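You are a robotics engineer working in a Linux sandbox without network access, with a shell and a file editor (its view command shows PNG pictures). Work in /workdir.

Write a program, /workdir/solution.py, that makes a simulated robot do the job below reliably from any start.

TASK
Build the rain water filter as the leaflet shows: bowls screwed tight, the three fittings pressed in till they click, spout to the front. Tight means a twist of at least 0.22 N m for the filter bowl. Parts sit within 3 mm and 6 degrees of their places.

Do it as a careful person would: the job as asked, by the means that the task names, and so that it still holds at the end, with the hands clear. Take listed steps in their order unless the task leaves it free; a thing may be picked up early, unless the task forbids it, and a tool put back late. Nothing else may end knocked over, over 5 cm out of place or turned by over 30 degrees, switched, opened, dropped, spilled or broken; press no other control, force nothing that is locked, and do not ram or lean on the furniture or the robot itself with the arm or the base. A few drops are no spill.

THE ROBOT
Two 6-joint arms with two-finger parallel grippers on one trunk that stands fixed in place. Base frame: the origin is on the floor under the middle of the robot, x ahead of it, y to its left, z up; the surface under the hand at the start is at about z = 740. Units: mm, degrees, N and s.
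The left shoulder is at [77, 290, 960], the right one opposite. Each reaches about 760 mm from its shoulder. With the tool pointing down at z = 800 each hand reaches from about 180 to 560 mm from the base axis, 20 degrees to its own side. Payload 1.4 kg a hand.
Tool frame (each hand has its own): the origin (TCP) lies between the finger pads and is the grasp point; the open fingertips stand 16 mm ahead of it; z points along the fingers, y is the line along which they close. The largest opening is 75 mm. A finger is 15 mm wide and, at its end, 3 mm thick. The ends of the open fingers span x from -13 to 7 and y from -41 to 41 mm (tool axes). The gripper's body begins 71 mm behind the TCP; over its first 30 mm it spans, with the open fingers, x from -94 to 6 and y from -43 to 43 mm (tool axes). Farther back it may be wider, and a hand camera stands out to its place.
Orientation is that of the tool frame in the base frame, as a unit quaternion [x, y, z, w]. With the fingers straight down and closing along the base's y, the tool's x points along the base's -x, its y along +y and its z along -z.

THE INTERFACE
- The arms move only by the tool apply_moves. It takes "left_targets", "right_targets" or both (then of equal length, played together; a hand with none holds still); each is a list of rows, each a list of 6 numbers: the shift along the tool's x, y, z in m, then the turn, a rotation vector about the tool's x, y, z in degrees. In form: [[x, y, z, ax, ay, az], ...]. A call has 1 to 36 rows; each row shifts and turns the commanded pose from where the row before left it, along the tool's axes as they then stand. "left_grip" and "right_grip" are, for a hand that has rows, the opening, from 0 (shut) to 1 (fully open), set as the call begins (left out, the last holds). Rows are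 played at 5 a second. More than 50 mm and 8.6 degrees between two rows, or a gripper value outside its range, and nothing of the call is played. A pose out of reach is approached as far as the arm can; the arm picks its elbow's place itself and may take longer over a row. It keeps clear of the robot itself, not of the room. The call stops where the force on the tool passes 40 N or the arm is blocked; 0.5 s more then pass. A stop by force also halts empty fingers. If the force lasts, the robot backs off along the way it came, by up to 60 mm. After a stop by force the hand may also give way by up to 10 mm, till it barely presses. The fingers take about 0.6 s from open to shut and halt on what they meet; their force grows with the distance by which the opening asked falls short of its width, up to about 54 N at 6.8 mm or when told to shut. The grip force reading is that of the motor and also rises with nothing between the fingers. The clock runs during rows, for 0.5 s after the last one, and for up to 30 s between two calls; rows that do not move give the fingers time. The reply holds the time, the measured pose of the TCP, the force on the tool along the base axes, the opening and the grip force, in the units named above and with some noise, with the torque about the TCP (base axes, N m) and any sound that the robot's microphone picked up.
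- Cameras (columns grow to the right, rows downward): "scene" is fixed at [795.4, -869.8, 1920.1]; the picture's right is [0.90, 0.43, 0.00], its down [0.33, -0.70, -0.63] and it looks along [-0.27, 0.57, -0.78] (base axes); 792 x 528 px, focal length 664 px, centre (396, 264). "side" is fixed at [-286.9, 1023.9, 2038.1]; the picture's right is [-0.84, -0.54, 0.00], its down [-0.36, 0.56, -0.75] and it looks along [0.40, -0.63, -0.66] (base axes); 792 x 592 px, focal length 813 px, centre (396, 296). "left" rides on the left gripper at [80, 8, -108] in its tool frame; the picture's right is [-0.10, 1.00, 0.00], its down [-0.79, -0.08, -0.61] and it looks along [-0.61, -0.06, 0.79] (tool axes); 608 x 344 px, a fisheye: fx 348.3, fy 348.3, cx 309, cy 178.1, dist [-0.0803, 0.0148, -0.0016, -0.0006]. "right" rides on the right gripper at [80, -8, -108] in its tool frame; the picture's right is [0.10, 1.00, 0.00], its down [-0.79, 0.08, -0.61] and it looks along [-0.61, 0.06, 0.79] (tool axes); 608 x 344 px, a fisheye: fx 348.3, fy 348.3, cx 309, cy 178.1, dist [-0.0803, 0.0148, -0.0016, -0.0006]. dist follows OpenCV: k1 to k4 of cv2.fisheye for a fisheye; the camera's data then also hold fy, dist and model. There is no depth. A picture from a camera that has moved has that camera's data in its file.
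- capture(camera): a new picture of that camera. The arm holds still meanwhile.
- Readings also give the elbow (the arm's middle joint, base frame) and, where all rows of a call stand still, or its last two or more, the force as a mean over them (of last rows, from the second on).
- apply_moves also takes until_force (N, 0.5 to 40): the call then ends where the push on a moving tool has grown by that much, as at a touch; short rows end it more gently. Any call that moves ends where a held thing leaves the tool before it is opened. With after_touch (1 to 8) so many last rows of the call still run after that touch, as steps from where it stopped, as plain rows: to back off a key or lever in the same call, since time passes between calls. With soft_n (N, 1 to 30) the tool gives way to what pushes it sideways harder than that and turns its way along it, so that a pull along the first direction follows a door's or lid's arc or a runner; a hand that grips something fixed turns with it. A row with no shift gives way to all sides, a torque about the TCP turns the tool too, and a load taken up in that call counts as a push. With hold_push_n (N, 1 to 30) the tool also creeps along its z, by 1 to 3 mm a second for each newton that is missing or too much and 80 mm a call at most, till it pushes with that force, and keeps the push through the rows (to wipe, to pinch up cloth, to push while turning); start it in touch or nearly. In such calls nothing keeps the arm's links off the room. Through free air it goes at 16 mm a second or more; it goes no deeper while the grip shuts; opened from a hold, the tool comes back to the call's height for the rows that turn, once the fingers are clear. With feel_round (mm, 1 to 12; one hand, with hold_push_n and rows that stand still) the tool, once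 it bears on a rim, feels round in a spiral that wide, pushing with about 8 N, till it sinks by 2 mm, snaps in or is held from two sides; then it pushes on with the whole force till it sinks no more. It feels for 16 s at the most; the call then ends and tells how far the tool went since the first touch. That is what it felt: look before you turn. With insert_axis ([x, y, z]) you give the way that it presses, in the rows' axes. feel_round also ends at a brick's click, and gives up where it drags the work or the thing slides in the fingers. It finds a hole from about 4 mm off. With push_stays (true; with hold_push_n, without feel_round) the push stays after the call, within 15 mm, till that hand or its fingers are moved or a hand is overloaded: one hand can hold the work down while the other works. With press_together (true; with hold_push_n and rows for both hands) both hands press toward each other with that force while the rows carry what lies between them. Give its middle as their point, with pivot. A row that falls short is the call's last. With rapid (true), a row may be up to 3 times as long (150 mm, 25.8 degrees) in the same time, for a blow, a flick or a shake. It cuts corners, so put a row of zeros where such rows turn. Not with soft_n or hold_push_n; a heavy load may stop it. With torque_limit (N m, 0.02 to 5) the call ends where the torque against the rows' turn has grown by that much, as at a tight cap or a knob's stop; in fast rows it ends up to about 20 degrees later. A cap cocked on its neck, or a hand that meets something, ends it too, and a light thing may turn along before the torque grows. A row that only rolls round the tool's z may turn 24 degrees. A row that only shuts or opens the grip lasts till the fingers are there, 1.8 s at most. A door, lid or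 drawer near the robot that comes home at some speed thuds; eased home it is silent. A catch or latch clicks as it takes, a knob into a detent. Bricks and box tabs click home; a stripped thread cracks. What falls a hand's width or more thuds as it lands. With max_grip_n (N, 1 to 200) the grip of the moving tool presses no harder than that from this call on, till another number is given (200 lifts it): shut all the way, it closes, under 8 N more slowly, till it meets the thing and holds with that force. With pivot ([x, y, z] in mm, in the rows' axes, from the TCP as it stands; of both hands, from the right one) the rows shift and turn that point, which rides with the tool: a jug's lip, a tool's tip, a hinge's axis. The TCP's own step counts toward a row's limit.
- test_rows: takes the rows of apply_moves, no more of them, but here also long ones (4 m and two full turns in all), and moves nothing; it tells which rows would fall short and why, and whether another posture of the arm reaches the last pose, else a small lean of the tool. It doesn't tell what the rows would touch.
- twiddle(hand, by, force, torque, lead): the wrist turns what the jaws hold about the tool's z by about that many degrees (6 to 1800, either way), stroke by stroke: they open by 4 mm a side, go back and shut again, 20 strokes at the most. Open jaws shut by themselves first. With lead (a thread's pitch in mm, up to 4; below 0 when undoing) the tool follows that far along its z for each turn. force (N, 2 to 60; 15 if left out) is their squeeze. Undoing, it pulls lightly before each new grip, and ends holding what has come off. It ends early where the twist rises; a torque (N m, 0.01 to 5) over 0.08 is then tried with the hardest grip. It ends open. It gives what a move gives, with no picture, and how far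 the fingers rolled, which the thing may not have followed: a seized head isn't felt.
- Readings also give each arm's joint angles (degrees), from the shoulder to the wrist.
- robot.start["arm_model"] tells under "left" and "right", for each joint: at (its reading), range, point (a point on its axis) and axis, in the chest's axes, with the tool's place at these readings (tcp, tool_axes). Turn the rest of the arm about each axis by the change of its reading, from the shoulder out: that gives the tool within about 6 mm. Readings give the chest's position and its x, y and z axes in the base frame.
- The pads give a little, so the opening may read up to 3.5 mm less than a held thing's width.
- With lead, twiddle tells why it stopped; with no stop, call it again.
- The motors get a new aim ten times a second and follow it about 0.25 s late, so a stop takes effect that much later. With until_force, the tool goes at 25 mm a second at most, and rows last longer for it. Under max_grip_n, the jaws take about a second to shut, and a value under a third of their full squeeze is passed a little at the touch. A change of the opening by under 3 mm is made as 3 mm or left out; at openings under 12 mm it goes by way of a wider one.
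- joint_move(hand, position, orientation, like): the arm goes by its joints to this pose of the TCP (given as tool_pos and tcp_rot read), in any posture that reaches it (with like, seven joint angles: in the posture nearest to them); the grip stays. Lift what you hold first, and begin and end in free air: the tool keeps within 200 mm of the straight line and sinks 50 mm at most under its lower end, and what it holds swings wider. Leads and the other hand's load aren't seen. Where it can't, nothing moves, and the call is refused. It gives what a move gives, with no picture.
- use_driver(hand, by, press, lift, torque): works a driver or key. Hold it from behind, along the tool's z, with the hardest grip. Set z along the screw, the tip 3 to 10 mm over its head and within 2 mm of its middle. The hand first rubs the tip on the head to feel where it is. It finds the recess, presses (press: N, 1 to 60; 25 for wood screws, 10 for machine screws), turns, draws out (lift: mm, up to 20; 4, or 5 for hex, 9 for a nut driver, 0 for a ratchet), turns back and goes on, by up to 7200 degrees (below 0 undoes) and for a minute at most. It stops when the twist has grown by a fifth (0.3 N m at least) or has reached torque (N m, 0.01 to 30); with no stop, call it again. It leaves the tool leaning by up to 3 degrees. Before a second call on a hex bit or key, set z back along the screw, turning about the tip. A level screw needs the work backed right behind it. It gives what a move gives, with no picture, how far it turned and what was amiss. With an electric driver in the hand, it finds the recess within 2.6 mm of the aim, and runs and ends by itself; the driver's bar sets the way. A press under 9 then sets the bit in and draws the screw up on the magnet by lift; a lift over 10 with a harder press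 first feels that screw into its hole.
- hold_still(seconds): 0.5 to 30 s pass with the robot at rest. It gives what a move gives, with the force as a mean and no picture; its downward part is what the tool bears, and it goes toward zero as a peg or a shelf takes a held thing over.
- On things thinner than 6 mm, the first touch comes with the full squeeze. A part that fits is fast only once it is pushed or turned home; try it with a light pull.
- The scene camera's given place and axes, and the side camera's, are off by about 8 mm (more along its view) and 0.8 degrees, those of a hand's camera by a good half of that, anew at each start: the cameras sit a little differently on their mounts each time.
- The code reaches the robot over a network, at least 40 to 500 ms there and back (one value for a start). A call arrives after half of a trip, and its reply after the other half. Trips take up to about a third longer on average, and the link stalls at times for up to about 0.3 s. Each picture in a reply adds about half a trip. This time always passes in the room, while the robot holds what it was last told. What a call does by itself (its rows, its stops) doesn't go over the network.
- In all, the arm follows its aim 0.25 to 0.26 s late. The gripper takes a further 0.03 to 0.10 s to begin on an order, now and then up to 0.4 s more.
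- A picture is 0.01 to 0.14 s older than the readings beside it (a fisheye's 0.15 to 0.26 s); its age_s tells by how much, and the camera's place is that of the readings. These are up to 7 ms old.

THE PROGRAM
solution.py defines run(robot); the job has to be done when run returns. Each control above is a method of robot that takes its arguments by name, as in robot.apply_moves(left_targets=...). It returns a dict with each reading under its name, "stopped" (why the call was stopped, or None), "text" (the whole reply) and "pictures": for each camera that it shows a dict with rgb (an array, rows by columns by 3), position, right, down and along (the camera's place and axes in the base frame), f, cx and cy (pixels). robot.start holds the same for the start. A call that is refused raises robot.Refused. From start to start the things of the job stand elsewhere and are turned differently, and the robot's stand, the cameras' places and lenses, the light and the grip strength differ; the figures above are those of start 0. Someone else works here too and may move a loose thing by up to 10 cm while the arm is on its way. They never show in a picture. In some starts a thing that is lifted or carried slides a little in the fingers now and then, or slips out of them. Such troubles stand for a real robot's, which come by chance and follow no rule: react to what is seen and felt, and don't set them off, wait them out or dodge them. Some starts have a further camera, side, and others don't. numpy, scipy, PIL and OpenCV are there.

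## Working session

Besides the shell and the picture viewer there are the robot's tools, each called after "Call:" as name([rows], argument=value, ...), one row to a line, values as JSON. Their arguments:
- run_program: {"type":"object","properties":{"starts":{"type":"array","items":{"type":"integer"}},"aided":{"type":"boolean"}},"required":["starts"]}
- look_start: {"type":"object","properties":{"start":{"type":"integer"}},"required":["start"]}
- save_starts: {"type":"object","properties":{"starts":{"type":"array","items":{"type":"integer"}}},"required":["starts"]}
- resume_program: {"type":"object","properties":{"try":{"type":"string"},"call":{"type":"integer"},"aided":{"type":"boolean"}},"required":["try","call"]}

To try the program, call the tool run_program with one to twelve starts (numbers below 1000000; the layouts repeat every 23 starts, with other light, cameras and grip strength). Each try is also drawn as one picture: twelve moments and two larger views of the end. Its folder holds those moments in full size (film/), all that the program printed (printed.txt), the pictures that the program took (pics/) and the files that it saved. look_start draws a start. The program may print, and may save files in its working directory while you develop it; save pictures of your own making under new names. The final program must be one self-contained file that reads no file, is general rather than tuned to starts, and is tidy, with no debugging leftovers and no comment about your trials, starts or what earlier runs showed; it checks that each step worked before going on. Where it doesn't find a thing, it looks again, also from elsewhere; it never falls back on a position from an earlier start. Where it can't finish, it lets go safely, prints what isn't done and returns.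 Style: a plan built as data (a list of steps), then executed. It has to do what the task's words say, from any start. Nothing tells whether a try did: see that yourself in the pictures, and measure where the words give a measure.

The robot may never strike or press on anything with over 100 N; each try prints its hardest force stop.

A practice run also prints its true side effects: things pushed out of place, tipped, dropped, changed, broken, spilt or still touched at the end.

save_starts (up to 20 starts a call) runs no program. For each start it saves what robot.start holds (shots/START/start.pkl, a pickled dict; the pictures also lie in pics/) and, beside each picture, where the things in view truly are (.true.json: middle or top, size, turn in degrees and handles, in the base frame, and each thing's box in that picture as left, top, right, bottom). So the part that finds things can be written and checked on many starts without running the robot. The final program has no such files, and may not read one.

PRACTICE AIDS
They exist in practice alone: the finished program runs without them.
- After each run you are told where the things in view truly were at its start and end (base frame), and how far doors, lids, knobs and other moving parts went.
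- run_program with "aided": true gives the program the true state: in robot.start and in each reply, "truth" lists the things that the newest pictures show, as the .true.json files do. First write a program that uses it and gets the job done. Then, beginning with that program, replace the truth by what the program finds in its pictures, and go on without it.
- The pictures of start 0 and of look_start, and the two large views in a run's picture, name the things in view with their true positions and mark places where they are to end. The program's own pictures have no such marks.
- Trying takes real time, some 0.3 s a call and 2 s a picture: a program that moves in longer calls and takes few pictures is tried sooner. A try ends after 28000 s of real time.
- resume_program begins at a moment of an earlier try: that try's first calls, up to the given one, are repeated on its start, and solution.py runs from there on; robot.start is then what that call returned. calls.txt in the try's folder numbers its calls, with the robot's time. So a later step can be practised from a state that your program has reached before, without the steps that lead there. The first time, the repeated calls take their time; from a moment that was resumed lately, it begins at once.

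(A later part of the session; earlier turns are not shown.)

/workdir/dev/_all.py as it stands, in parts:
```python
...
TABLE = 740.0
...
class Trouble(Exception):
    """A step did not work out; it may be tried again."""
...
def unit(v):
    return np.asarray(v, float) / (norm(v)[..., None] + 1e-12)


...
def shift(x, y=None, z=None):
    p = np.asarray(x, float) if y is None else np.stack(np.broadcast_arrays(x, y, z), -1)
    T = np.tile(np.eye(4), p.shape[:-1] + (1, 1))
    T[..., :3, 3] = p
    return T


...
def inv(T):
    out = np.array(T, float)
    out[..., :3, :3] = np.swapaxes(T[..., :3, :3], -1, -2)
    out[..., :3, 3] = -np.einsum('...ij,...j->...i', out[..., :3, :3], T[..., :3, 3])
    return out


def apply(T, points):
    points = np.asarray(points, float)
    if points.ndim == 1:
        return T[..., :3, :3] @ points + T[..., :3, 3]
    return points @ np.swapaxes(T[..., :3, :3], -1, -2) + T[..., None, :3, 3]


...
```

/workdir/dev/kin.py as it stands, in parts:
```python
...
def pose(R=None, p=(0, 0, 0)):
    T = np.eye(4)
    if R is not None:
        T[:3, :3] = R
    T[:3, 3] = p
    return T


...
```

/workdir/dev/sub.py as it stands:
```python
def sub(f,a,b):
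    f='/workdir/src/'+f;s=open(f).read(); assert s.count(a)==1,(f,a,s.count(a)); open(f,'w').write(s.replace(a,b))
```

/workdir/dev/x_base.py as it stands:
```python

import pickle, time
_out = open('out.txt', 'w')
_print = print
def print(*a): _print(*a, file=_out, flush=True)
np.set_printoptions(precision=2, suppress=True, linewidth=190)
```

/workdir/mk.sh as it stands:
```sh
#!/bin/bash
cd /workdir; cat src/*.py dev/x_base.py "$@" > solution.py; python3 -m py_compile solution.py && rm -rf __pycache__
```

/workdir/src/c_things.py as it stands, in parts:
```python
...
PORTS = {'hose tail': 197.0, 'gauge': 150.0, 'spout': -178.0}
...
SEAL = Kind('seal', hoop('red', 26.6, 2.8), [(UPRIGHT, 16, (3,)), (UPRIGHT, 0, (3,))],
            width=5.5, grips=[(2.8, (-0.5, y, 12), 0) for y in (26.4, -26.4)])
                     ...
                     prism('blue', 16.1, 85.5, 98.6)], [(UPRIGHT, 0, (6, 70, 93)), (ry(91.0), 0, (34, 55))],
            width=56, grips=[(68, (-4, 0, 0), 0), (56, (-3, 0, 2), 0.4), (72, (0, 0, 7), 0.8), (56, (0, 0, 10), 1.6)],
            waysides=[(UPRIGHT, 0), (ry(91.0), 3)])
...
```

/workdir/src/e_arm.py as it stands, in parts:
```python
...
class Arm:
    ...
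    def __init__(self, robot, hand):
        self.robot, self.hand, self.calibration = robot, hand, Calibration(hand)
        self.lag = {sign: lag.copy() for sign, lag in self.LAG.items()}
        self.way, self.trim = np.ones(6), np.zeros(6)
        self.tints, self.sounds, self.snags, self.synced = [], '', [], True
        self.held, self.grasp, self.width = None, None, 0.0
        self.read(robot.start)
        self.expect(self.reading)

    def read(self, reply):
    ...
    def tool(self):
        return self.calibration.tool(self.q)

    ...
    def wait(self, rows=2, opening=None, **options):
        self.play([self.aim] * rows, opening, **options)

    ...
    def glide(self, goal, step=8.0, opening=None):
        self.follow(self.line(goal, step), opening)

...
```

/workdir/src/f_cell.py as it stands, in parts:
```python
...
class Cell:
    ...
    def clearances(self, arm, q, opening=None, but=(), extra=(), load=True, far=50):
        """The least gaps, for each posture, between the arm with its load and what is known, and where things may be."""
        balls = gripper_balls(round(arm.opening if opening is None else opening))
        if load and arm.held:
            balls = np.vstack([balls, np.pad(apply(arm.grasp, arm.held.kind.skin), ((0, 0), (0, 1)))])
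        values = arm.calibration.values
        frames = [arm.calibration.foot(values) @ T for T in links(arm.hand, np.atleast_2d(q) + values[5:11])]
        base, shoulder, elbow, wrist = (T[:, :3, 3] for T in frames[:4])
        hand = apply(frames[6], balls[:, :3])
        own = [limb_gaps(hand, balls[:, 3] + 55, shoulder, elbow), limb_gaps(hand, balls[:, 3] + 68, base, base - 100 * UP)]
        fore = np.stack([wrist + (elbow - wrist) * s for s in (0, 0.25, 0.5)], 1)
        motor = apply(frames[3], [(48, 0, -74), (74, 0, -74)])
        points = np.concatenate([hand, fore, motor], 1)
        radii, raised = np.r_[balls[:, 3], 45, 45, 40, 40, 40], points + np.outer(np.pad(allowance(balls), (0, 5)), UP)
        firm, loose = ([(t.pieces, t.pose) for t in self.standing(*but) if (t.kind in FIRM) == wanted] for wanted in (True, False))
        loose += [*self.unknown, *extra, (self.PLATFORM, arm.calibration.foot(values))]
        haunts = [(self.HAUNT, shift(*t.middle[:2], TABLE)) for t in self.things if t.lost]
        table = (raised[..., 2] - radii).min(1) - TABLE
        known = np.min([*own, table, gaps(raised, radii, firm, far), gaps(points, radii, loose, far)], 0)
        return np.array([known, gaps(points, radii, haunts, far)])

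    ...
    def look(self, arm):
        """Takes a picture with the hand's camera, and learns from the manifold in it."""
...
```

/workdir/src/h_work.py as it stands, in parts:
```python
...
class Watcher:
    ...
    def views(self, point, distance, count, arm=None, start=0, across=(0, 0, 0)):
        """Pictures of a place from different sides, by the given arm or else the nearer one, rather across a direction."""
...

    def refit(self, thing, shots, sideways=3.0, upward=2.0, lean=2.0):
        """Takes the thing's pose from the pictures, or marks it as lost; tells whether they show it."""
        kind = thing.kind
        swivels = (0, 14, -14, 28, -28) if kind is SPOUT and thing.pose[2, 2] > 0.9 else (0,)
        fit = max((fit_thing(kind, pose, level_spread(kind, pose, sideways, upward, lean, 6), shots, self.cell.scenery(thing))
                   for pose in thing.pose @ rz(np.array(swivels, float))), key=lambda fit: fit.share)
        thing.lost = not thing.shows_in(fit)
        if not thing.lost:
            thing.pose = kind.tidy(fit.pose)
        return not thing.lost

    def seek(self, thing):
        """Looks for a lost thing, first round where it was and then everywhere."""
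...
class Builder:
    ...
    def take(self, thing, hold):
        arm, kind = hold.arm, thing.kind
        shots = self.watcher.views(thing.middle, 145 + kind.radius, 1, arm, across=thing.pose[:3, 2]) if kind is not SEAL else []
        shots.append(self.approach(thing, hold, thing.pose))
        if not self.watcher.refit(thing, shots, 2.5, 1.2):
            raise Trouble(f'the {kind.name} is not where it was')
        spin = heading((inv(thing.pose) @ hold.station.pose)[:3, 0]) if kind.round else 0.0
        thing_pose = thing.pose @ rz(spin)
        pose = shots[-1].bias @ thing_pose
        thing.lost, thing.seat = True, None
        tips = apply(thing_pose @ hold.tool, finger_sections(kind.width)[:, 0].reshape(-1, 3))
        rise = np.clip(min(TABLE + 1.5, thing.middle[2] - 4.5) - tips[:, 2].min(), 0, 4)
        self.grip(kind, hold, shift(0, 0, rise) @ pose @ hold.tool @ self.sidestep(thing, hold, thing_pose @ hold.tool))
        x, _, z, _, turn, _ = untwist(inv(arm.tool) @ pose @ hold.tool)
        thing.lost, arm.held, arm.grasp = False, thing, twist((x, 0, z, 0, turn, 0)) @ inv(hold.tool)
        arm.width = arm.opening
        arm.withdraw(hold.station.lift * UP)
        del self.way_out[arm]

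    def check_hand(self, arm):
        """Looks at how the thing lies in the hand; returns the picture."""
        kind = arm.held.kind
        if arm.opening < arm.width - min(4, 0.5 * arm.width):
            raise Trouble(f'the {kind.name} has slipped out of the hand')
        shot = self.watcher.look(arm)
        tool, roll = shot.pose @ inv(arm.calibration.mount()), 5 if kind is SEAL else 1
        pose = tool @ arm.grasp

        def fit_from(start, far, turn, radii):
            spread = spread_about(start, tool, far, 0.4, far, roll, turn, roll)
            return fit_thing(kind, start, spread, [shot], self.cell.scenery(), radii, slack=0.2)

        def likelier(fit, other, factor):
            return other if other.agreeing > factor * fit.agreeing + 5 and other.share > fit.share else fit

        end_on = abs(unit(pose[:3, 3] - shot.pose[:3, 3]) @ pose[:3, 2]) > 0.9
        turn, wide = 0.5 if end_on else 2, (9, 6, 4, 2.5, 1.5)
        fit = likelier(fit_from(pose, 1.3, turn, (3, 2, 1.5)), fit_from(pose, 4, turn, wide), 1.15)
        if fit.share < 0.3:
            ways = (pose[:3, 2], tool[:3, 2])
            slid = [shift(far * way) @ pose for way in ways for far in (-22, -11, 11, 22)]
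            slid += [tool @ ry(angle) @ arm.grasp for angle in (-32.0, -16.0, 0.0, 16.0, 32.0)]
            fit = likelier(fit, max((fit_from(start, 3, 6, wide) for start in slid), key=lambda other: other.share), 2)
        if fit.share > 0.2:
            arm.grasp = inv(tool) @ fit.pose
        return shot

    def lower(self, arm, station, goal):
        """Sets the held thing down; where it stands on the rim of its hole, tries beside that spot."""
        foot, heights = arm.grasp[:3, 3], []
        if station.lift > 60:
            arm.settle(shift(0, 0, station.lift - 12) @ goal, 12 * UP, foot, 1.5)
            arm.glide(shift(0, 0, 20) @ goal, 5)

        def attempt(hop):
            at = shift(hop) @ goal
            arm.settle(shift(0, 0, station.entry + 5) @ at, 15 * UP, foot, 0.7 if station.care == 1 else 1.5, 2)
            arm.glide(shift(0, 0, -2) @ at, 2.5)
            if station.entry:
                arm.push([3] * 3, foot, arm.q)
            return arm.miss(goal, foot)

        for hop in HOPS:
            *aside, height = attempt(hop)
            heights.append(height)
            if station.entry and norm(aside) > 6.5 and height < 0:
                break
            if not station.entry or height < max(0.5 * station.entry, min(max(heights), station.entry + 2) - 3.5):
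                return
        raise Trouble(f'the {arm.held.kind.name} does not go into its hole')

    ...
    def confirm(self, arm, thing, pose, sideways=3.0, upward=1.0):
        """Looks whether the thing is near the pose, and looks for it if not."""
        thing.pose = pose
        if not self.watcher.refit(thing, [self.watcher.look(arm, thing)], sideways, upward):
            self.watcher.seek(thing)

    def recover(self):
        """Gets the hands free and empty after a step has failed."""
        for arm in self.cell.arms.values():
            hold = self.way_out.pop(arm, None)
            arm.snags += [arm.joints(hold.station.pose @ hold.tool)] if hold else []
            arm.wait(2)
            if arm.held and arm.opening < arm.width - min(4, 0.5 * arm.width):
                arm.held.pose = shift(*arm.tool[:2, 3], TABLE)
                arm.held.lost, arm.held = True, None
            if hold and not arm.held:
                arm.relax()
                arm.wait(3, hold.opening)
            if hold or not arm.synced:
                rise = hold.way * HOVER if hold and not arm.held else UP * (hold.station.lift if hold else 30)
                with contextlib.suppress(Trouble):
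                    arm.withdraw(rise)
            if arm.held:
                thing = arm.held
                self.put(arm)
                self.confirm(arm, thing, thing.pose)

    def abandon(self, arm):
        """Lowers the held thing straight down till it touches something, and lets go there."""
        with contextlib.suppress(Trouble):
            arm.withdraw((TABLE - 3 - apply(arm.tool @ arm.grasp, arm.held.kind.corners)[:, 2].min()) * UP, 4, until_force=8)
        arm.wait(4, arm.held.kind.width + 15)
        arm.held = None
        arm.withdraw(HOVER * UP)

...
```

```bash
cd /workdir; cat src/d_vision.py src/dz_search.py
```

```text
# ---------------------------------------------------------------- pictures

def lead(a, b):
    return (a - b) / (a + b + 0.03)


def hue(r, g, b):
    return (r - g) / np.maximum(r - b, 0.02)


def oddness(r, g, b):
    """How much a pixel differs from those around it, as on a mirror."""
    grey = np.log(r + g + b + 0.2)
    around = cv2.medianBlur(np.clip(grey * 60 + 100, 0, 255).astype(np.uint8), 51) / 60 - 100 / 60
    return np.maximum(np.abs(grey - around), 1.5 * cv2.morphologyEx(grey, cv2.MORPH_GRADIENT, np.ones((2, 2))))


# How much a pixel has a colour, from its red, green and blue as shares of the table's.
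COLOURS = {
    'blue': lambda r, g, b: ramp(lead(b, r), 0.32, 0.5),
    'grey': lambda r, g, b: ramp(lead(b, r), 0.5, 0.32) * ramp(g, 0.26, 0.52),
    'hole': lambda r, g, b: ramp(g, 0.58, 0.35),
    'dark': lambda r, g, b: ramp(np.maximum(r, b), 0.75, 0.45),
    'black': lambda r, g, b: ramp(np.maximum(r, b), 0.6, 0.36),
    'white': lambda r, g, b: ramp(lead(b, r), 0.02, 0.07) * ramp(lead(b, r), 0.3, 0.2) * ramp(g, 0.45, 0.75),
    'glass': lambda r, g, b: ramp(lead(b, r), 0.02, 0.07) * ramp(lead(b, r), 0.45, 0.3) * ramp(g, 0.3, 0.5),
    'red': lambda r, g, b: ramp(lead(r, g), 0.2, 0.33) * ramp(r, 0.2, 0.35),
    'orange': lambda r, g, b: ramp(lead(r, b), 0.2, 0.4) * ramp(hue(r, g, b), 0.6, 0.48) * ramp(r, 0.55, 0.9),
    'brass': lambda r, g, b: ramp(lead(r, b), 0.14, 0.3) * ramp(hue(r, g, b), 0.38, 0.28) * ramp(r, 0.2, 0.4),
    'wood': lambda r, g, b: ramp(lead(r, b), 0.04, 0.34) * ramp(r, 0.15, 0.3),
    'chrome': lambda r, g, b: ramp(cv2.GaussianBlur(oddness(r, g, b), (0, 0), 1), 0.1, 0.25),
}


class Shot:
    """A picture with the pose of its camera."""

    def __init__(self, picture, pose, tints):
        self.lens, self.pose = Lens(picture), pose
        rgb = picture['rgb'].astype(np.float32)
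        some = rgb[::3, ::3].reshape(-1, 3) + 1
        top = some.max(1)
        some = some[(top - some.min(1) < 0.4 * top) & (some[:, 0] > some[:, 2]) & (top > 75)]
        if len(some) < 100:
            raise Trouble('the picture shows no table')
        tints.append(np.median(some / some[:, 1:2], 0))
        tint = np.median(tints, 0)
        apart = norm(some / some[:, 1:2] - tint)
        self.raw = rgb / (tint * np.median(some[apart <= max(0.06, np.percentile(apart, 10)), 1])).astype(np.float32)
        self.soft = cv2.GaussianBlur(self.raw, (0, 0), 0.7)
        self.blind = np.zeros(rgb.shape[:2], np.uint8)
        self.maps, self.covers = {}, {}

    def map(self, colour):
        if colour not in self.maps:
            self.maps[colour] = COLOURS[colour](*np.moveaxis(self.soft, 2, 0))
        return self.maps[colour]

    def pixels(self, points):
        return self.lens.project(apply(inv(self.pose), points))

    def sees(self, points, border=4):
        pixels = self.pixels(points)
        return self.lens.inside(pixels, border) & (pick(self.blind, pixels) == 0)

    def paint(self, canvas, piece, T, value, corner=(0, 0)):
        """Fills the piece's silhouette; T is its pose in the camera."""
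        points = apply(T, piece.polygon(inv(T)[:3, 3]))
        if len(points) and points[:, 2].max() > 0:
            cv2.fillPoly(canvas, [np.round((self.lens.project(points) - corner) * 8).astype(np.int32)], value, shift=3)

    def hide(self, pieces, T):
        for piece in pieces:
            self.paint(self.blind, piece, T, 1)
        self.blind = cv2.dilate(self.blind, np.ones((5, 5), np.uint8))

    def cover(self, scenery):
        """For each pixel, the height and the colour of the known thing that it shows."""
        step = 4
        pixels = np.dstack(np.meshgrid(*[np.arange(1.5, n, step) for n in self.lens.size]))
        rays = self.lens.rays(pixels.reshape(-1, 2))
        reach, colours = np.full(len(rays), 1e7), np.full(len(rays), 'table', 'U8')
        for pieces, T in scenery:
            key = (id(pieces), T.tobytes())
            if key not in self.covers:
                _, colour, distance = first_hit([(pieces, inv(self.pose) @ T)], rays)
                where = np.nonzero(distance < 1e7)[0]
                self.covers[key] = (where, colour[where], distance[where])
            where, colour, distance = self.covers[key]
            nearer = distance < reach[where]
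            reach[where[nearer]], colours[where[nearer]] = distance[nearer], colour[nearer]
        heights = np.where(reach < 1e7, self.pose[2, 3] + reach * (rays @ self.pose[2, :3]), 0)
        return heights.reshape(pixels.shape[:2]), colours.reshape(pixels.shape[:2])

    def usable(self, colour, height, cover):
        """The pixels that tell whether something of this colour is at this height."""
        heights, colours = cover
        free = (colours == 'table') | ((heights < height) & np.isin(colours, ('wood', 'blue')) & (colours != colour))
        free = cv2.resize(free.astype(np.uint8), None, fx=4, fy=4, interpolation=cv2.INTER_NEAREST)
        return (cv2.erode(free, np.ones((5, 5), np.uint8))[:len(self.blind), :self.blind.shape[1]] > self.blind).astype(np.float32)

    def step_along(self, colour, pixels, normals, radius, blind=True):
        """How far along each normal the colour ends, and whether such an end is there."""
        s = np.arange(-radius - 2.5, radius + 2.51, 0.5)
        line = pixels[:, None] + s[:, None] * normals[:, None]
        total = np.cumsum(sample(self.map(colour), line), 1)
        drop = (2 * total[:, 5:-5] - total[:, :-10] - total[:, 10:]) / 5
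        if blind:
            hidden = np.cumsum(sample(self.blind, line), 1)
            drop[hidden[:, 10:] > hidden[:, :-10]] = 0
        s = s[5:-5] + 0.25
        best = np.argmax(drop * (1 - 0.4 * (s / (radius + 1)) ** 2), 1)
        offset, found = s[best], drop[np.arange(len(best)), best] > (0.2 if colour == 'wood' else 0.35)
        across = normals[:, None, ::-1] * (1, -1)
        for _ in range(2):
            line = pixels[:, None] + (offset[:, None] + np.arange(-3, 3.01, 0.5))[..., None] * normals[:, None]
            profile = sum(sample(self.raw, line + a * across) for a in (-1, 0, 1))
            outer = profile[:, -2:].mean(1)
            contrast = profile[:, :2].mean(1) - outer
            share = np.einsum('nsk,nk->ns', profile - outer[:, None], contrast) / (norm(contrast) ** 2 + 1e-6)[:, None]
            offset = offset + np.clip(share[:, 2:-2].sum(1) * 0.5 - 2.25, -1.5, 1.5)
        return offset, found & (np.abs(offset) < radius + 1)

    def match(self, pieces, T, radius, others=(), wanted=None, blind=True, slack=0.001):
        """Pairs the borders of a thing at T (in the camera) with the picture's."""
        points, normals, inner, outer = self.lens.borders(pieces, T, others)
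        pixels = self.lens.project(apply(T, points))
        flip = ~np.isin(inner, list(COLOURS)) & np.isin(outer, [p.colour for p in pieces])
        flip = (flip | (np.isin(inner, ('chrome', 'steel', 'white')) & (outer == 'blue'))) & (wanted is None)
        inner, normals = np.where(flip, outer, inner), np.where(flip[:, None], -normals, normals)
        use = np.isin(inner, list(COLOURS))
        if blind:
            use &= pick(self.blind, pixels) == 0
        if wanted:
            use &= wanted(points, inner, outer)
        found = np.zeros(len(points), bool)
        for colour in set(inner[use]):
            k = use & (inner == colour)
            offset, found[k] = self.step_along(colour, pixels[k], normals[k], radius, blind)
            pixels[k] += offset[:, None] * normals[k]
        return Edges(self.lens, points[found], normals[found], pixels[found], int(use.sum()), slack)


@dataclass
class Edges:
    """Points of a thing, and where the picture has them across their borders; all may be off by slack pixels together."""
    lens: Lens
    points: np.ndarray
    normals: np.ndarray
    pixels: np.ndarray
    expected: int
    slack: float

    def errors(self, T):
        return np.sum((self.lens.project(apply(T, self.points)) - self.pixels) * self.normals, 1)

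    def weighed(self, errors, scale):
        """The errors' weights, the covariance of the common offset, and what is left of the errors without it."""
        left = errors
        for widen in (3, 1.5, 1):
            weight = 0.25 / ((widen * scale) ** 2 + left ** 2)
            spread = np.linalg.inv(self.normals.T @ (self.normals * weight[:, None]) + np.eye(2) / self.slack ** 2)
            left = errors - self.normals @ spread @ self.normals.T @ (weight * errors)
        return weight, spread, left

    def agreeing(self, T):
        return int(np.sum(np.abs(self.weighed(self.errors(T), 0.7)[2]) < 1.2))

    def equations(self, T, pivot, scale):
        """The normal equations for twisting the thing about the pivot; both poses are in the camera."""
        errors = self.errors(T)
        slope = np.transpose([(self.errors(shift(0.01 * axis) @ T) - errors) / 0.01 for axis in pivot[:3, :3].T])
        J = np.c_[slope, np.radians(np.cross(apply(inv(pivot) @ T, self.points), slope))]
        weight, spread, left = self.weighed(errors, scale)
        shared = J.T @ (self.normals * weight[:, None])
        return J.T @ (J * weight[:, None]) - shared @ spread @ shared.T, J.T @ (weight * left)


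def align(views, pose, spread, radii, start=None, sense=1):
    """Moves a pose (whose errors have this covariance) till borders fit.

    Each view is a function of the pose, which gives the thing's and the pivot's poses in its camera, and a function
    that matches borders there; sense is -1 where the pose is the camera's. Returns the pose, the pictures' normal equations, the borders that agree and expected.
    """
    stiffness, best = np.linalg.inv(spread), pose if start is None else start
    for radius in radii:
        matches = [match(place(best)[0], radius) for place, match in views]
        for scale in (radius / 2, radius / 3, radius / 4):
            parts = [m.equations(*place(best), max(scale, 0.5)) for m, (place, _) in zip(matches, views)]
            H, g = sum(p[0] for p in parts), sense * sum(p[1] for p in parts)
            step = -np.linalg.solve(H + stiffness, g + stiffness @ untwist(inv(pose) @ best))
            best, g = best @ twist(step), g + H @ step
    agreeing = sum(m.agreeing(place(best)[0]) for m, (place, _) in zip(matches, views))
    return best, H, g, agreeing, sum(m.expected for m in matches)


def spread_of(*sigmas):
    return np.diag(np.repeat(np.array(sigmas, float), 6 // len(sigmas)) ** 2)


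def plan_view(shot, colour, height, xs, ys):
    """How much each point of a level plane shows this colour; nought where it is not in view."""
    points = np.stack(np.broadcast_arrays(xs[None], ys[:, None], height), -1)
    return sample(shot.map(colour), shot.pixels(points)) * shot.sees(points)


def find_manifold(shots):
    """The manifold's pose, roughly, from cameras that are only roughly known."""
    cell = 5.0
    xs, ys = np.arange(100, 1000, cell), np.arange(-800, 800, cell)
    blue = sum(plan_view(s, 'blue', TABLE + 25, xs, ys) for s in shots)
    u, v = np.meshgrid(np.arange(-130, 131, cell), np.arange(-270, 271, cell))
    best = (0.0, None)
    for yaw in range(-20, 21, 4):
        x, y, _ = np.abs(np.moveaxis(apply(rz(-yaw), np.dstack([u, v, 0 * u])), -1, 0))
        shape = np.where((x < 45) & (y < 218), 1, np.where((x > 75) | (y > 235), -0.3, 0)).astype(np.float32)
        fit = cv2.matchTemplate(blue.astype(np.float32), shape, cv2.TM_CCORR) / np.sum(shape > 0) * (1 - abs(yaw) / 100)
        row, column = np.unravel_index(fit.argmax(), fit.shape)
        if fit.max() > max(best[0], 0.4):
            best = (fit.max(), shift(xs[column] + 130, ys[row] + 270, TABLE) @ rz(yaw))
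    return best[1]


def aim_at_manifold(shot, body, pose):
    """The camera's pose, turned so that the manifold's body covers the picture's blue."""
    pad, size = 25, shot.lens.size // 4
    blue = cv2.resize((2 * shot.map('blue') - 1) * (shot.blind == 0), tuple(size), interpolation=cv2.INTER_AREA)
    rays = shot.lens.rays(np.dstack(np.meshgrid(*[np.arange(-pad, n + pad) * 4 + 1.5 for n in size])).reshape(-1, 2))
    best = (-np.inf, None)
    for roll in (-6, -3, 0, 3, 6):
        T = inv(pose) @ shot.pose @ rz(roll)
        covered = np.isfinite(body.hit(T[:3, 3], rays @ T[:3, :3].T)).reshape(size[::-1] + 2 * pad)
        fit = cv2.matchTemplate(covered.astype(np.float32), blue.astype(np.float32), cv2.TM_CCORR)
        down, right = np.degrees((np.array(np.unravel_index(fit.argmax(), fit.shape)) - pad) * 4 / shot.lens.focal[0])
        if fit.max() > best[0]:
            best = (fit.max(), shot.pose @ rz(roll) @ ry(right) @ rx(-down))
    return best[1]


class Calibration:
    """Where an arm's tool and camera truly are, for given joint readings, learnt from pictures.

    The unknowns are a shift and lean of the arm's foot, the joints' offsets and the twist of the camera's mount.
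    """
    PRIOR = np.array([25, 25, 15, 0.6, 1.5, 3, 1, 1, 3, 2, 3, 3, 3, 6, 0.4, 0.4, 0.4])
    PLAY = np.array([-0.19, -0.07, -0.03, -0.05, -0.08, -0.05])
    SCATTER = spread_of(0.6, 0.12)
    MIDDLE = shift(450, 0, 800)

    def __init__(self, hand):
        self.hand, self.values, self.spread = hand, np.zeros(17), np.diag(self.PRIOR ** 2)
        self.sightings, self.finger_sightings = [], []

    def foot(self, values):
        return self.MIDDLE @ twist(np.r_[values[:5], 0]) @ inv(self.MIDDLE)

    def mount(self, values=None):
        return nominal_mount(self.hand) @ twist((self.values if values is None else values)[11:])

    def tool(self, q, values=None):
        values = self.values if values is None else values
        return self.foot(values) @ forward(self.hand, q + values[5:11])

    def joints(self, T):
        return inverse(self.hand, inv(self.foot(self.values)) @ T) - self.values[5:11]

    def handle(self, q, values=None):
        """A frame near the tool that is fixed to the camera."""
        return self.tool(q, values) @ self.mount(values) @ inv(nominal_mount(self.hand))

    def slopes(self, q, poses):
        """How far the handles lie from the poses, and how that changes with the unknowns."""
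        def apart(values):
            T = inv(poses) @ self.handle(q, values)
            return np.c_[T[:, :3, 3], Rotation.from_matrix(T[:, :3, :3]).as_rotvec(degrees=True)]
        now = apart(self.values)
        return now, np.stack([(apart(self.values + d) - now) / 0.01 for d in 0.01 * np.eye(17)], -1)

    @staticmethod
    def loosened(H, g, scatter):
        keep = np.linalg.inv(np.eye(6) + H @ scatter)
        return keep @ H, keep @ g

    def solve(self):
        for _ in range(2):
            H, g = np.diag(self.PRIOR ** -2.0), self.values / self.PRIOR ** 2
            for mount, Hk, gk in self.finger_sightings:
                H[11:, 11:] += Hk
                g[11:] += gk + Hk @ untwist(inv(mount) @ self.mount())
            if self.sightings:
                q, poses, Hs, gs = (np.array(a) for a in zip(*self.sightings))
                apart, J = self.slopes(q, poses)
                pull = gs + np.einsum('nij,nj->ni', Hs, apart)
                misfit = np.einsum('ni,nij,nj->n', pull, np.linalg.inv(Hs + 1e-3 * np.eye(6)), pull)
                trust = 1 / (1 + misfit / max(15, 3 * np.median(misfit)))
                H += np.einsum('n,nia,nij,njb->ab', trust, J, Hs, J, optimize=True)
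                g += np.einsum('n,nia,ni->a', trust, J, pull)
            self.spread = np.linalg.inv(H)
            self.values = self.values - self.spread @ g

    def learn_mount(self, shot, opening):
        """Fits the camera's mount to the fingers in its picture."""
        fingers = gripper_pieces(opening)
        view = (lambda mount: (inv(mount), np.eye(4)),
                lambda T, radius: shot.match(fingers, T, radius, wanted=lambda p, *_: p[:, 2] > -54, blind=False))
        mount, H, g, agreeing, expected = align([view], nominal_mount(self.hand), spread_of(*self.PRIOR[11:]),
                                                (25, 16, 10, 6, 3, 2), self.mount(), -1)
        if agreeing > 0.5 * expected:
            self.finger_sightings.append((mount, *self.loosened(H, g, spread_of(0.3, 0.1))))
            self.solve()

    def camera(self, q, sighting=None):
        """The camera's pose, with what its own picture says about it."""
        handle = self.handle(q)
        if sighting:
            _, pose, H, g = sighting
            handle = handle @ twist(-self.SCATTER @ (g + H @ untwist(inv(pose) @ handle)))
        return handle @ nominal_mount(self.hand)

    def learn(self, shot, q, manifold, others=()):
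        """Fits the camera's pose to the manifold in its picture; returns the sighting, if there is one."""
        def wanted(points, inner, outer):
            return np.where(inner == 'blue', (points[:, 2] > 5) & (points[:, 2] < DECK + 0.1) & (outer == 'table'),
                            (inner == 'hole') | (outer == 'blue'))

        def match(T, radius):
            camera = manifold.pose @ inv(T)
            return shot.match(manifold.pieces, T, radius, [(p, inv(camera) @ at) for p, at in others], wanted)

        mount, handle = nominal_mount(self.hand), self.handle(q)
        J = self.slopes(q[None], handle[None])[1][0]
        spread = J @ self.spread @ J.T + self.SCATTER
        doubt = math.sqrt(np.trace(spread[:3, :3])) + 4 * math.sqrt(np.trace(spread[3:, 3:]))
        start = aim_at_manifold(shot, manifold.pieces[0], manifold.pose) @ inv(mount) if doubt > 12 else handle
        view = (lambda P: (inv(P @ mount) @ manifold.pose, inv(mount)), match)
        radii = (20, 14, 9, 6, 3, 2) if doubt > 12 else (10, 6, 3, 2) if doubt > 4 else (6, 3, 2)
        handle, H, g, agreeing, expected = align([view], handle, 4 * spread, radii, start, -1)
        if agreeing < max(30, 0.55 * expected):
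            return None
        self.sightings.append((q, handle, *self.loosened(H, g, self.SCATTER)))
        self.solve()
        return self.sightings[-1]


# ---------------------------------------------------------------- finding things

CELL = 3.0


class Search:
    """Looks for things in a rectangle of the table, in level slices through what the pictures show."""

    def __init__(self, shots, low, high):
        self.shots = shots
        self.xs, self.ys = (np.arange(a, b, CELL) for a, b in zip(low, high))
        self.projections = {}

    def projection(self, height):
        if height not in self.projections:
            points = np.stack(np.broadcast_arrays(self.xs[None], self.ys[:, None], height), -1).astype(np.float32)
            self.projections = {height: []}
            for shot in self.shots:
                coarse = apply(inv(shot.pose), cv2.resize(points, None, fx=0.25, fy=0.25, interpolation=cv2.INTER_AREA))
                weight = np.clip(300 / norm(coarse), 0, 1.5) ** 2 * (norm(coarse) < 750)
                fine = cv2.resize(np.dstack([shot.lens.project(coarse), weight]).astype(np.float32), points.shape[1::-1])
                self.projections[height].append((fine[..., :2].copy(), fine[..., 2]))
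        return self.projections[height]

    def slice(self, colour, height, covers):
        """How well the pictures agree that each place at this height has the colour."""
        total, weights = 0.0, 0.12
        for shot, cover, (pixels, weight) in zip(self.shots, covers, self.projection(height)):
            usable = shot.usable(colour, height, cover)
            total = total + weight * cv2.remap(shot.map(colour) * usable, pixels, None, cv2.INTER_LINEAR)
            weights = weights + weight * cv2.remap(usable, pixels, None, cv2.INTER_LINEAR)
        return (total / weights) ** 2

    def peaks(self, kind, pose, heights, slices):
        """The places, with how well they fit, where the slices look like the sections of a thing turned like this."""
        half = int(kind.radius / CELL) + 4
        offsets = np.dstack(np.meshgrid(*2 * [np.arange(-half, half + 1) * CELL]))
        fit, shares = 0, 0
        for height in heights:
            points = apply(inv(pose), np.dstack([offsets, np.full(offsets.shape[:2], height)]))
            for colour, section in sections(kind, points).items():
                around = cv2.dilate(section, np.ones((5, 5))) - section
                shape = section / section.sum() - around / around.sum()
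                share = 0.5 if colour == 'chrome' else 1
                fit = fit + share * cv2.filter2D(slices(colour, height), -1, shape, borderType=cv2.BORDER_CONSTANT)
                shares += share
        fit = fit / shares
        rows, columns = np.nonzero((fit == cv2.dilate(fit, np.ones((9, 9)))) & (fit > max(0.08, fit.max() / 3)))
        return [(fit[r, c], shift(self.xs[c], self.ys[r], 0) @ pose) for r, c in zip(rows, columns)]

    def guesses(self, kind, rests, scenery, count):
        """For each rest, the poses that fit the slices best."""
        covers = [shot.cover(scenery) for shot in self.shots]
        slices = functools.cache(lambda colour, height: self.slice(colour, height, covers))
        chosen = []
        for turned, on, heights in rests:
            symmetric = kind.round and abs(turned[2, 2]) > 0.999
            yaws = [0.0] if symmetric else np.arange(-45, 46, 3.0) if kind.radius > 90 else np.arange(0, 360, 10.0)
            peaks = [peak for yaw in yaws
                     for peak in self.peaks(kind, rz(yaw) @ kind.resting(turned, on), np.add(heights, TABLE + on), slices)]
            enough = len(chosen) + count
            for fit, pose in sorted(peaks, key=lambda peak: -peak[0])[:200]:
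                if len(chosen) < enough and not any(alike(kind, pose, other, 12, 22) for _, other in chosen):
                    chosen.append((fit, pose))
        best = max([fit for fit, _ in chosen], default=0)
        return [(fit, pose) for fit, pose in chosen if fit > 0.45 * best]

    def find(self, kind, scenery, count=1, rests=None, lean=3.0, hints=()):
        """The best fits for so many things of a kind; fewer where the pictures show no more."""
        fits = []
        for fit, pose in self.guesses(kind, rests or kind.rests, scenery, 2 * count + 2) + [(0.2, hint) for hint in hints]:
            views = best_views(kind, pose, self.shots)
            radii, tilt, slides = ((7, 4, 2.5, 2.5), lean, [0]) if kind.radius < 70 else ((10, 7, 4, 2.5, 2.5), 1.5, range(-44, 45, 22))
            for start in pose @ shift(0, slides, 0) if views else ():
                fits.append((fit, fit_thing(kind, start, level_spread(kind, start, 5, 2, tilt, 10), views, scenery, radii)))
        found = []
        for _, fit in sorted(fits, key=lambda pair: -pair[0] - pair[1].share):
            if fit.share > 0.33 and len(found) < count and not any(alike(kind, fit.pose, f.pose, 40, 360) for f in found):
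                found.append(fit)
        return found


def sections(kind, points):
    """For each colour that can be told, which of the points lie in a piece of it."""
    out = {}
    for piece in kind.pieces:
        low, high = piece.points.min(0) - 0.5, piece.points.max(0) + 0.5
        inside = ((points > low) & (points < high)).all(-1)
        inside[inside] = (points[inside] @ piece.normals.T + piece.offsets).max(-1, initial=-1) < 0.5
        if piece.colour in COLOURS and inside.any():
            out[piece.colour] = np.maximum(out.get(piece.colour, 0), inside.astype(np.float32))
    return out


def apart(kind, a, b):
    """The distance and the angle between two poses of a thing."""
    angle = angle_between(a[..., :3, 2], b[..., :3, 2])
    if not kind.round:
        angle = np.maximum(angle, angle_between(a[..., :3, 0], b[..., :3, 0]))
    return norm(apply(a, kind.middle) - apply(b, kind.middle)), angle


def alike(kind, a, b, distance, angle):
    far, turned = apart(kind, a, b)
    return far < distance and turned < angle


def spread_about(pose, pivot, *sigmas):
    """The covariance, in a thing's own axes, of errors along and about the axes of another frame."""
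    T = inv(pose) @ pivot
    A = np.kron(np.eye(2), T[:3, :3])
    A[:3, 3:] = np.radians(np.cross(T[:3, 3], T[:3, :3].T).T)
    return A @ spread_of(*sigmas) @ A.T


def level_spread(kind, pose, sideways, upward, lean, turn):
    return spread_about(pose, shift(apply(pose, kind.middle)), sideways, sideways, upward, lean, lean, turn)


@dataclass
class Fit:
    pose: np.ndarray
    spread: np.ndarray
    agreeing: int
    expected: int

    @property
    def share(self):
        return self.agreeing / (self.expected + 8)


def fit_thing(kind, pose, spread, shots, scenery, radii=(7, 4, 2.5, 2.5), slack=0.9):
    """Fits a thing's borders to those in the pictures, from a pose whose errors have this covariance."""
    def view(shot):
        camera = inv(shot.pose)
        others = [(pieces, camera @ T) for pieces, T in scenery]
        scale = shot.lens.focal[0] / norm(apply(camera @ pose, kind.middle))
        return (lambda P: (camera @ P, camera @ P),
                lambda T, radius: shot.match(kind.pieces, T, max(2.5, radius * min(scale, 2.5)), others, slack=slack * scale))
    best, H, _, agreeing, expected = align([view(shot) for shot in shots], pose, spread, radii)
    return Fit(best, np.linalg.inv(H + np.linalg.inv(spread)), agreeing, expected)


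def best_views(kind, pose, shots, count=4):
    """The pictures that show a thing largest, from different sides."""
    points, middle = apply(pose, kind.skin[::4]), apply(pose, kind.middle)
    eyes = np.array([shot.pose[:3, 3] for shot in shots]) - middle
    worth = np.array([shot.sees(points).mean() for shot in shots]) ** 2 / norm(eyes)
    chosen = []
    while len(chosen) < count and worth.max() > 1e-4:
        chosen.append(shots[worth.argmax()])
        worth = worth * np.clip(angle_between(eyes, eyes[worth.argmax()]) / 30, 0.3, 1) * (worth < worth.max())
    return chosen
```

```bash
cd /workdir; awk '$1>=425 && $1<=560' runs/035_start26/out.txt | cut -c1-200 | head -70
```

```text
 428  988    swing -2 torque 0.58 [-0.6,0.9,-0.1]
 429  989    swing -3 torque 0.65 [-0.6,0.9,-0.3]
 430  990    swing -4 torque 0.98 [-0.7,0.8,-0.5]
 434  997   turned -1114.5 free torque [8.6,11.0,14.0]
 434  997 == place bowl -105.0 cpu69
 434  997  take bowl r q[-32,52,92,-3,54,-38] tilt53 roll0 o75
 439 1016   aim at[570,-515,770] tilt91 | true-est[-2.6,1.4,-2.5] tilt91 175/350
 442 1021   gripped 55.3 miss [1.0,0.1,0.4] 
 446 1034   inhand [0.0] [0.0,0.0,0.0] 11/157 21/144 o51.8 at[538,-246,922] tilt1 | true-est[4.7,24.9,3.8] tilt17 bias None
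 446 1034   lower r q[-8,55,68,60,55,88] tilt37 roll0 o75 to [540.0,-245.0,786.8]
 462 1059  recover
 467 1079  recover
 469 1082 == place bowl -105.0 cpu71
 469 1082  SEEK bowl at[485,-482,789] tilt0 | true-est[58.1,260.8,136.7] tilt17 21/144
 499 1165 STOP stopped in row 14 (right hand): the held thing left the tool; the commanded pose is now the measured one
 499 1165 heard: thud, thud, thud
 499 1165  recover
 500 1166 heard: thud
 502 1168 == place bowl -105.0 cpu76
 502 1168  SEEK bowl at[485,-482,789] tilt0 | true-est[-212.9,15.8,202.7] tilt81 21/546
 542 1266  recover
 544 1271 == place bowl -105.0 cpu83
 544 1271  SEEK bowl at[485,-482,789] tilt0 | true-est[55.1,331.8,37.7] tilt0 3/336
```

```bash
cd /workdir; cp -r src src_ctx7; cat > /tmp/ed.py <<'EOF'
exec(open('/workdir/dev/sub.py').read())
sub('e_arm.py', "        self.held, self.grasp, self.width = None, None, 0.0\n", "        self.held, self.grasp, self.width, self.sure = None, None, 0.0, True\n")
sub('e_arm.py', '''    def joints(self, T):
        return self.calibration.joints(T)
''', '''    @property
    def empty(self):
        return self.opening < 1.5

    def joints(self, T):
        return self.calibration.joints(T)
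''')
sub('f_cell.py', "            balls = np.vstack([balls, np.pad(apply(arm.grasp, arm.held.kind.skin), ((0, 0), (0, 1)))])\n",
 "            skin = apply(arm.grasp, arm.held.kind.skin)\n            balls = np.vstack([balls, np.c_[skin, np.full(len(skin), 0 if arm.sure else 20)]])\n")
sub('h_work.py', "        arm.width = arm.opening\n", "        arm.width, arm.sure = arm.opening, True\n")
sub('h_work.py', '''        kind = arm.held.kind
        if arm.opening < arm.width - min(4, 0.5 * arm.width):
            raise Trouble(f'the {kind.name} has slipped out of the hand')
''', '''        thing, kind = arm.held, arm.held.kind
        if arm.empty:
            raise Trouble(f'the {kind.name} has slipped out of the hand')
''')
sub('h_work.py', '''        end_on = abs(unit(pose[:3, 3] - shot.pose[:3, 3]) @ pose[:3, 2]) > 0.9
        turn, wide = 0.5 if end_on else 2, (9, 6, 4, 2.5, 1.5)
''', '''        turn, wide = 0.5 if shot.end_on(pose) else 2, (9, 6, 4, 2.5, 1.5)
''')
sub('h_work.py', '''            arm.grasp = inv(tool) @ fit.pose
        return shot
''', '''            arm.grasp = inv(tool) @ fit.pose
        unseen = fit.share <= 0.2 and kind.name not in PORTS and not thing.faint
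        if arm.sure and (unseen or abs(arm.opening - arm.width) > 2):
            arm.sure, thing.faint = False, thing.faint or unseen
            raise Trouble(f'the {kind.name} has shifted in the hand')
        return shot
''')
sub('d_vision.py', '''    def paint(self, canvas''', '''    def end_on(self, pose):
        """Tells whether the camera looks along the axis of a thing at this pose."""
        return abs(unit(pose[:3, 3] - self.pose[:3, 3]) @ pose[:3, 2]) > 0.9

    def paint(self, canvas''')
sub('h_work.py', '''        foot, heights = arm.grasp[:3, 3], []
        if station.lift > 60:
''', '''        foot, heights = arm.grasp[:3, 3], []
        if not arm.sure:
            with contextlib.suppress(Trouble):
                arm.glide(shift(0, 0, -3) @ goal, 3)
            return
        if station.lift > 60:
''')
sub('h_work.py', '''        thing.pose = pose
        if not self.watcher.refit(thing, [self.watcher.look(arm, thing)], sideways, upward):
            self.watcher.seek(thing)
''', '''        thing.pose = pose
        shots = [self.watcher.look(arm, thing)]
        if thing.kind is not SEAL and shots[0].end_on(pose):
            shots += self.watcher.side_view(thing, arm)
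        if not self.watcher.refit(thing, shots, sideways, upward):
            self.watcher.seek(thing)
''')
sub('h_work.py', '''    def refit(self, thing, shots''', '''    def side_view(self, thing, arm):
        return self.views(thing.middle, 145 + thing.kind.radius, 1, arm, across=thing.pose[:3, 2])

    def refit(self, thing, shots''')
sub('h_work.py', "        shots = self.watcher.views(thing.middle, 145 + kind.radius, 1, arm, across=thing.pose[:3, 2]) if kind is not SEAL else []\n",
 "        shots = self.watcher.side_view(thing, arm) if kind is not SEAL else []\n")
sub('h_work.py', '''            arm.wait(2)
            if arm.held and arm.opening < arm.width - min(4, 0.5 * arm.width):
                arm.held.pose = shift(*arm.tool[:2, 3], TABLE)
                arm.held.lost, arm.held = True, None
''', '''            arm.wait(4, 0 if arm.held else None)
            arm.sure = arm.sure and abs(arm.opening - arm.width) < 2
            if arm.held and arm.empty:
                arm.held.pose = shift(*arm.tool[:2, 3], TABLE)
                arm.held.lost, arm.held = True, None
''')
sub('h_work.py', "4, until_force=8)", "4, until_force=18)")
sub('c_things.py', "(56, (0, 0, 10), 1.6)]", "(56, (0, 0, 10), 4)]")
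EOF
python3 /tmp/ed.py; cat dev/t20.py
```

```text
exec(open('/workdir/dev/world.py').read())
only=os.environ.get('ONLY')
for s in map(int,sys.argv[1:]):
    cell=world(s);b=Builder.__new__(Builder);b.cell=cell;out=[]
    steps=[(SEAL,y) for y in NECKS]+list(zip(CARTRIDGES.values(),NECKS))[::-1]+[(BOWL,y) for y in NECKS]+[(HOSE_TAIL,197),(GAUGE,150),(SPOUT,-178)]
    for kind,y in steps:
        goals=b.goals(kind,y);T=[t for t in cell.things if t.kind is kind and t.seat is None];t=T[0]
        if not only or kind.name in only:
            c,h,to,t=min([(*Planner(cell,t).first_leg(goals),t) for t in T],key=lambda l:l[0])
            if h is None:out.append('FAIL %s'%kind.name)
            elif c>9 or only:out.append('%s %.1f %s%s'%(kind.name[:5],c,describe(h),'' if to in goals else ' ->way') +(' goal%d'%wrap(heading(to.pose[:3,0])-180) if kind is SPOUT and to in goals else ''))
            if kind is SPOUT and h and to in goals:
                t.pose=to.pose;t.seat=y;w=b.astray(t)
                try:hh,tn=Planner(cell,t).turning_hold(to.pose,w);out.append('turn %d/%d %s'%(tn,w,describe(hh)))
                except Trouble:out.append('NOTURN')
        t.pose=b.seat_pose(y,SEATS[kind].home);t.seat=y
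    print(s,'; '.join(out),flush=True)
```

```bash
cd /workdir; export OMP_NUM_THREADS=1 OPENBLAS_NUM_THREADS=1; ./mk.sh dev/x_log.py; (ONLY=bowl python3 dev/t20.py 0 1 2 3 4 5 6 7 8 9 10 11 > /tmp/a.txt 2>&1 &) ; ONLY=bowl python3 dev/t20.py 12 13 14 15 16 17 18 19 20 21 22 > /tmp/b.txt 2>&1; sleep 15; cat /tmp/a.txt /tmp/b.txt | sed 's/q\[[^]]*\]//g' | cut -c1-170
```

```text
0 bowl 5.9 r  tilt22 roll0 o75; bowl 6.0 r  tilt30 roll0 o75; bowl 7.9 r  tilt38 roll0 o75
1 bowl 6.8 r  tilt46 roll0 o75; bowl 12.2 r  tilt31 roll0 o75 ->way; bowl 14.5 r  tilt42 roll-29 o75 back
2 bowl 6.0 r  tilt30 roll0 o75; bowl 5.7 r  tilt15 roll0 o75; bowl 5.6 r  tilt15 roll0 o75
3 bowl 6.2 r  tilt30 roll0 o75; bowl 9.0 r  tilt8 roll0 o75; bowl 7.5 r  tilt53 roll0 o75
4 bowl 6.1 r  tilt30 roll0 o75; bowl 6.1 r  tilt30 roll0 o75; bowl 15.4 r  tilt6 roll0 o75 ->way
5 bowl 6.9 r  tilt45 roll0 o75; bowl 8.2 r  tilt16 roll0 o75; bowl 11.2 r  tilt8 roll0 o75
6 bowl 6.5 r  tilt37 roll0 o75; bowl 6.1 r  tilt30 roll0 o75; bowl 7.6 r  tilt46 roll0 o75
7 bowl 6.1 r  tilt30 roll0 o75; bowl 8.2 r  tilt16 roll0 o75; bowl 6.6 r  tilt53 roll0 o75
8 bowl 6.9 r  tilt45 roll0 o75; bowl 6.2 r  tilt30 roll0 o75; bowl 6.7 r  tilt53 roll0 o75
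9 bowl 6.9 r  tilt45 roll0 o75; bowl 8.6 r  tilt16 roll0 o75; bowl 10.0 r  tilt8 roll0 o75
10 bowl 6.5 r  tilt37 roll0 o75; bowl 9.2 r  tilt8 roll0 o75; bowl 15.5 r  tilt14 roll0 o75 ->way
11 bowl 6.9 r  tilt45 roll0 o75; bowl 6.4 r  tilt37 roll0 o75; bowl 6.8 r  tilt45 roll0 o75
12 bowl 6.0 r  tilt30 roll0 o75; bowl 9.2 r  tilt53 roll0 o75; bowl 15.6 r  tilt21 roll0 o75 ->way
13 bowl 6.0 r  tilt30 roll0 o75; bowl 5.8 r  tilt15 roll0 o75; bowl 5.7 r  tilt15 roll0 o75
14 bowl 6.8 r  tilt45 roll0 o75; bowl 6.1 r  tilt30 roll0 o75; bowl 6.1 r  tilt30 roll0 o75
15 bowl 6.4 r  tilt37 roll0 o75; bowl 6.0 r  tilt30 roll0 o75; bowl 6.1 r  tilt30 roll0 o75
16 bowl 6.9 r  tilt45 roll0 o75; bowl 6.1 r  tilt30 roll0 o75; bowl 5.7 r  tilt15 roll0 o75
17 bowl 6.8 r  tilt45 roll0 o75; bowl 6.3 r  tilt30 roll0 o75; bowl 7.1 r  tilt38 roll0 o75
18 bowl 7.5 r  tilt52 roll0 o75; bowl 6.4 r  tilt37 roll0 o75; bowl 8.7 r  tilt54 roll-14 o75 back
19 bowl 6.2 r  tilt30 roll0 o75; bowl 8.2 r  tilt16 roll0 o75; bowl 6.7 r  tilt53 roll0 o75
20 bowl 6.9 r  tilt45 roll0 o75; bowl 6.3 r  tilt30 roll0 o75; bowl 9.0 r  tilt40 roll-14 o75 back
21 bowl 6.9 r  tilt45 roll0 o75; bowl 6.5 r  tilt37 roll0 o75; bowl 16.4 r  tilt21 roll-14 o75
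22 bowl 8.4 r  tilt67 roll0 o75; bowl 7.0 r  tilt45 roll0 o75; bowl 8.2 r  tilt23 roll0 o75
```

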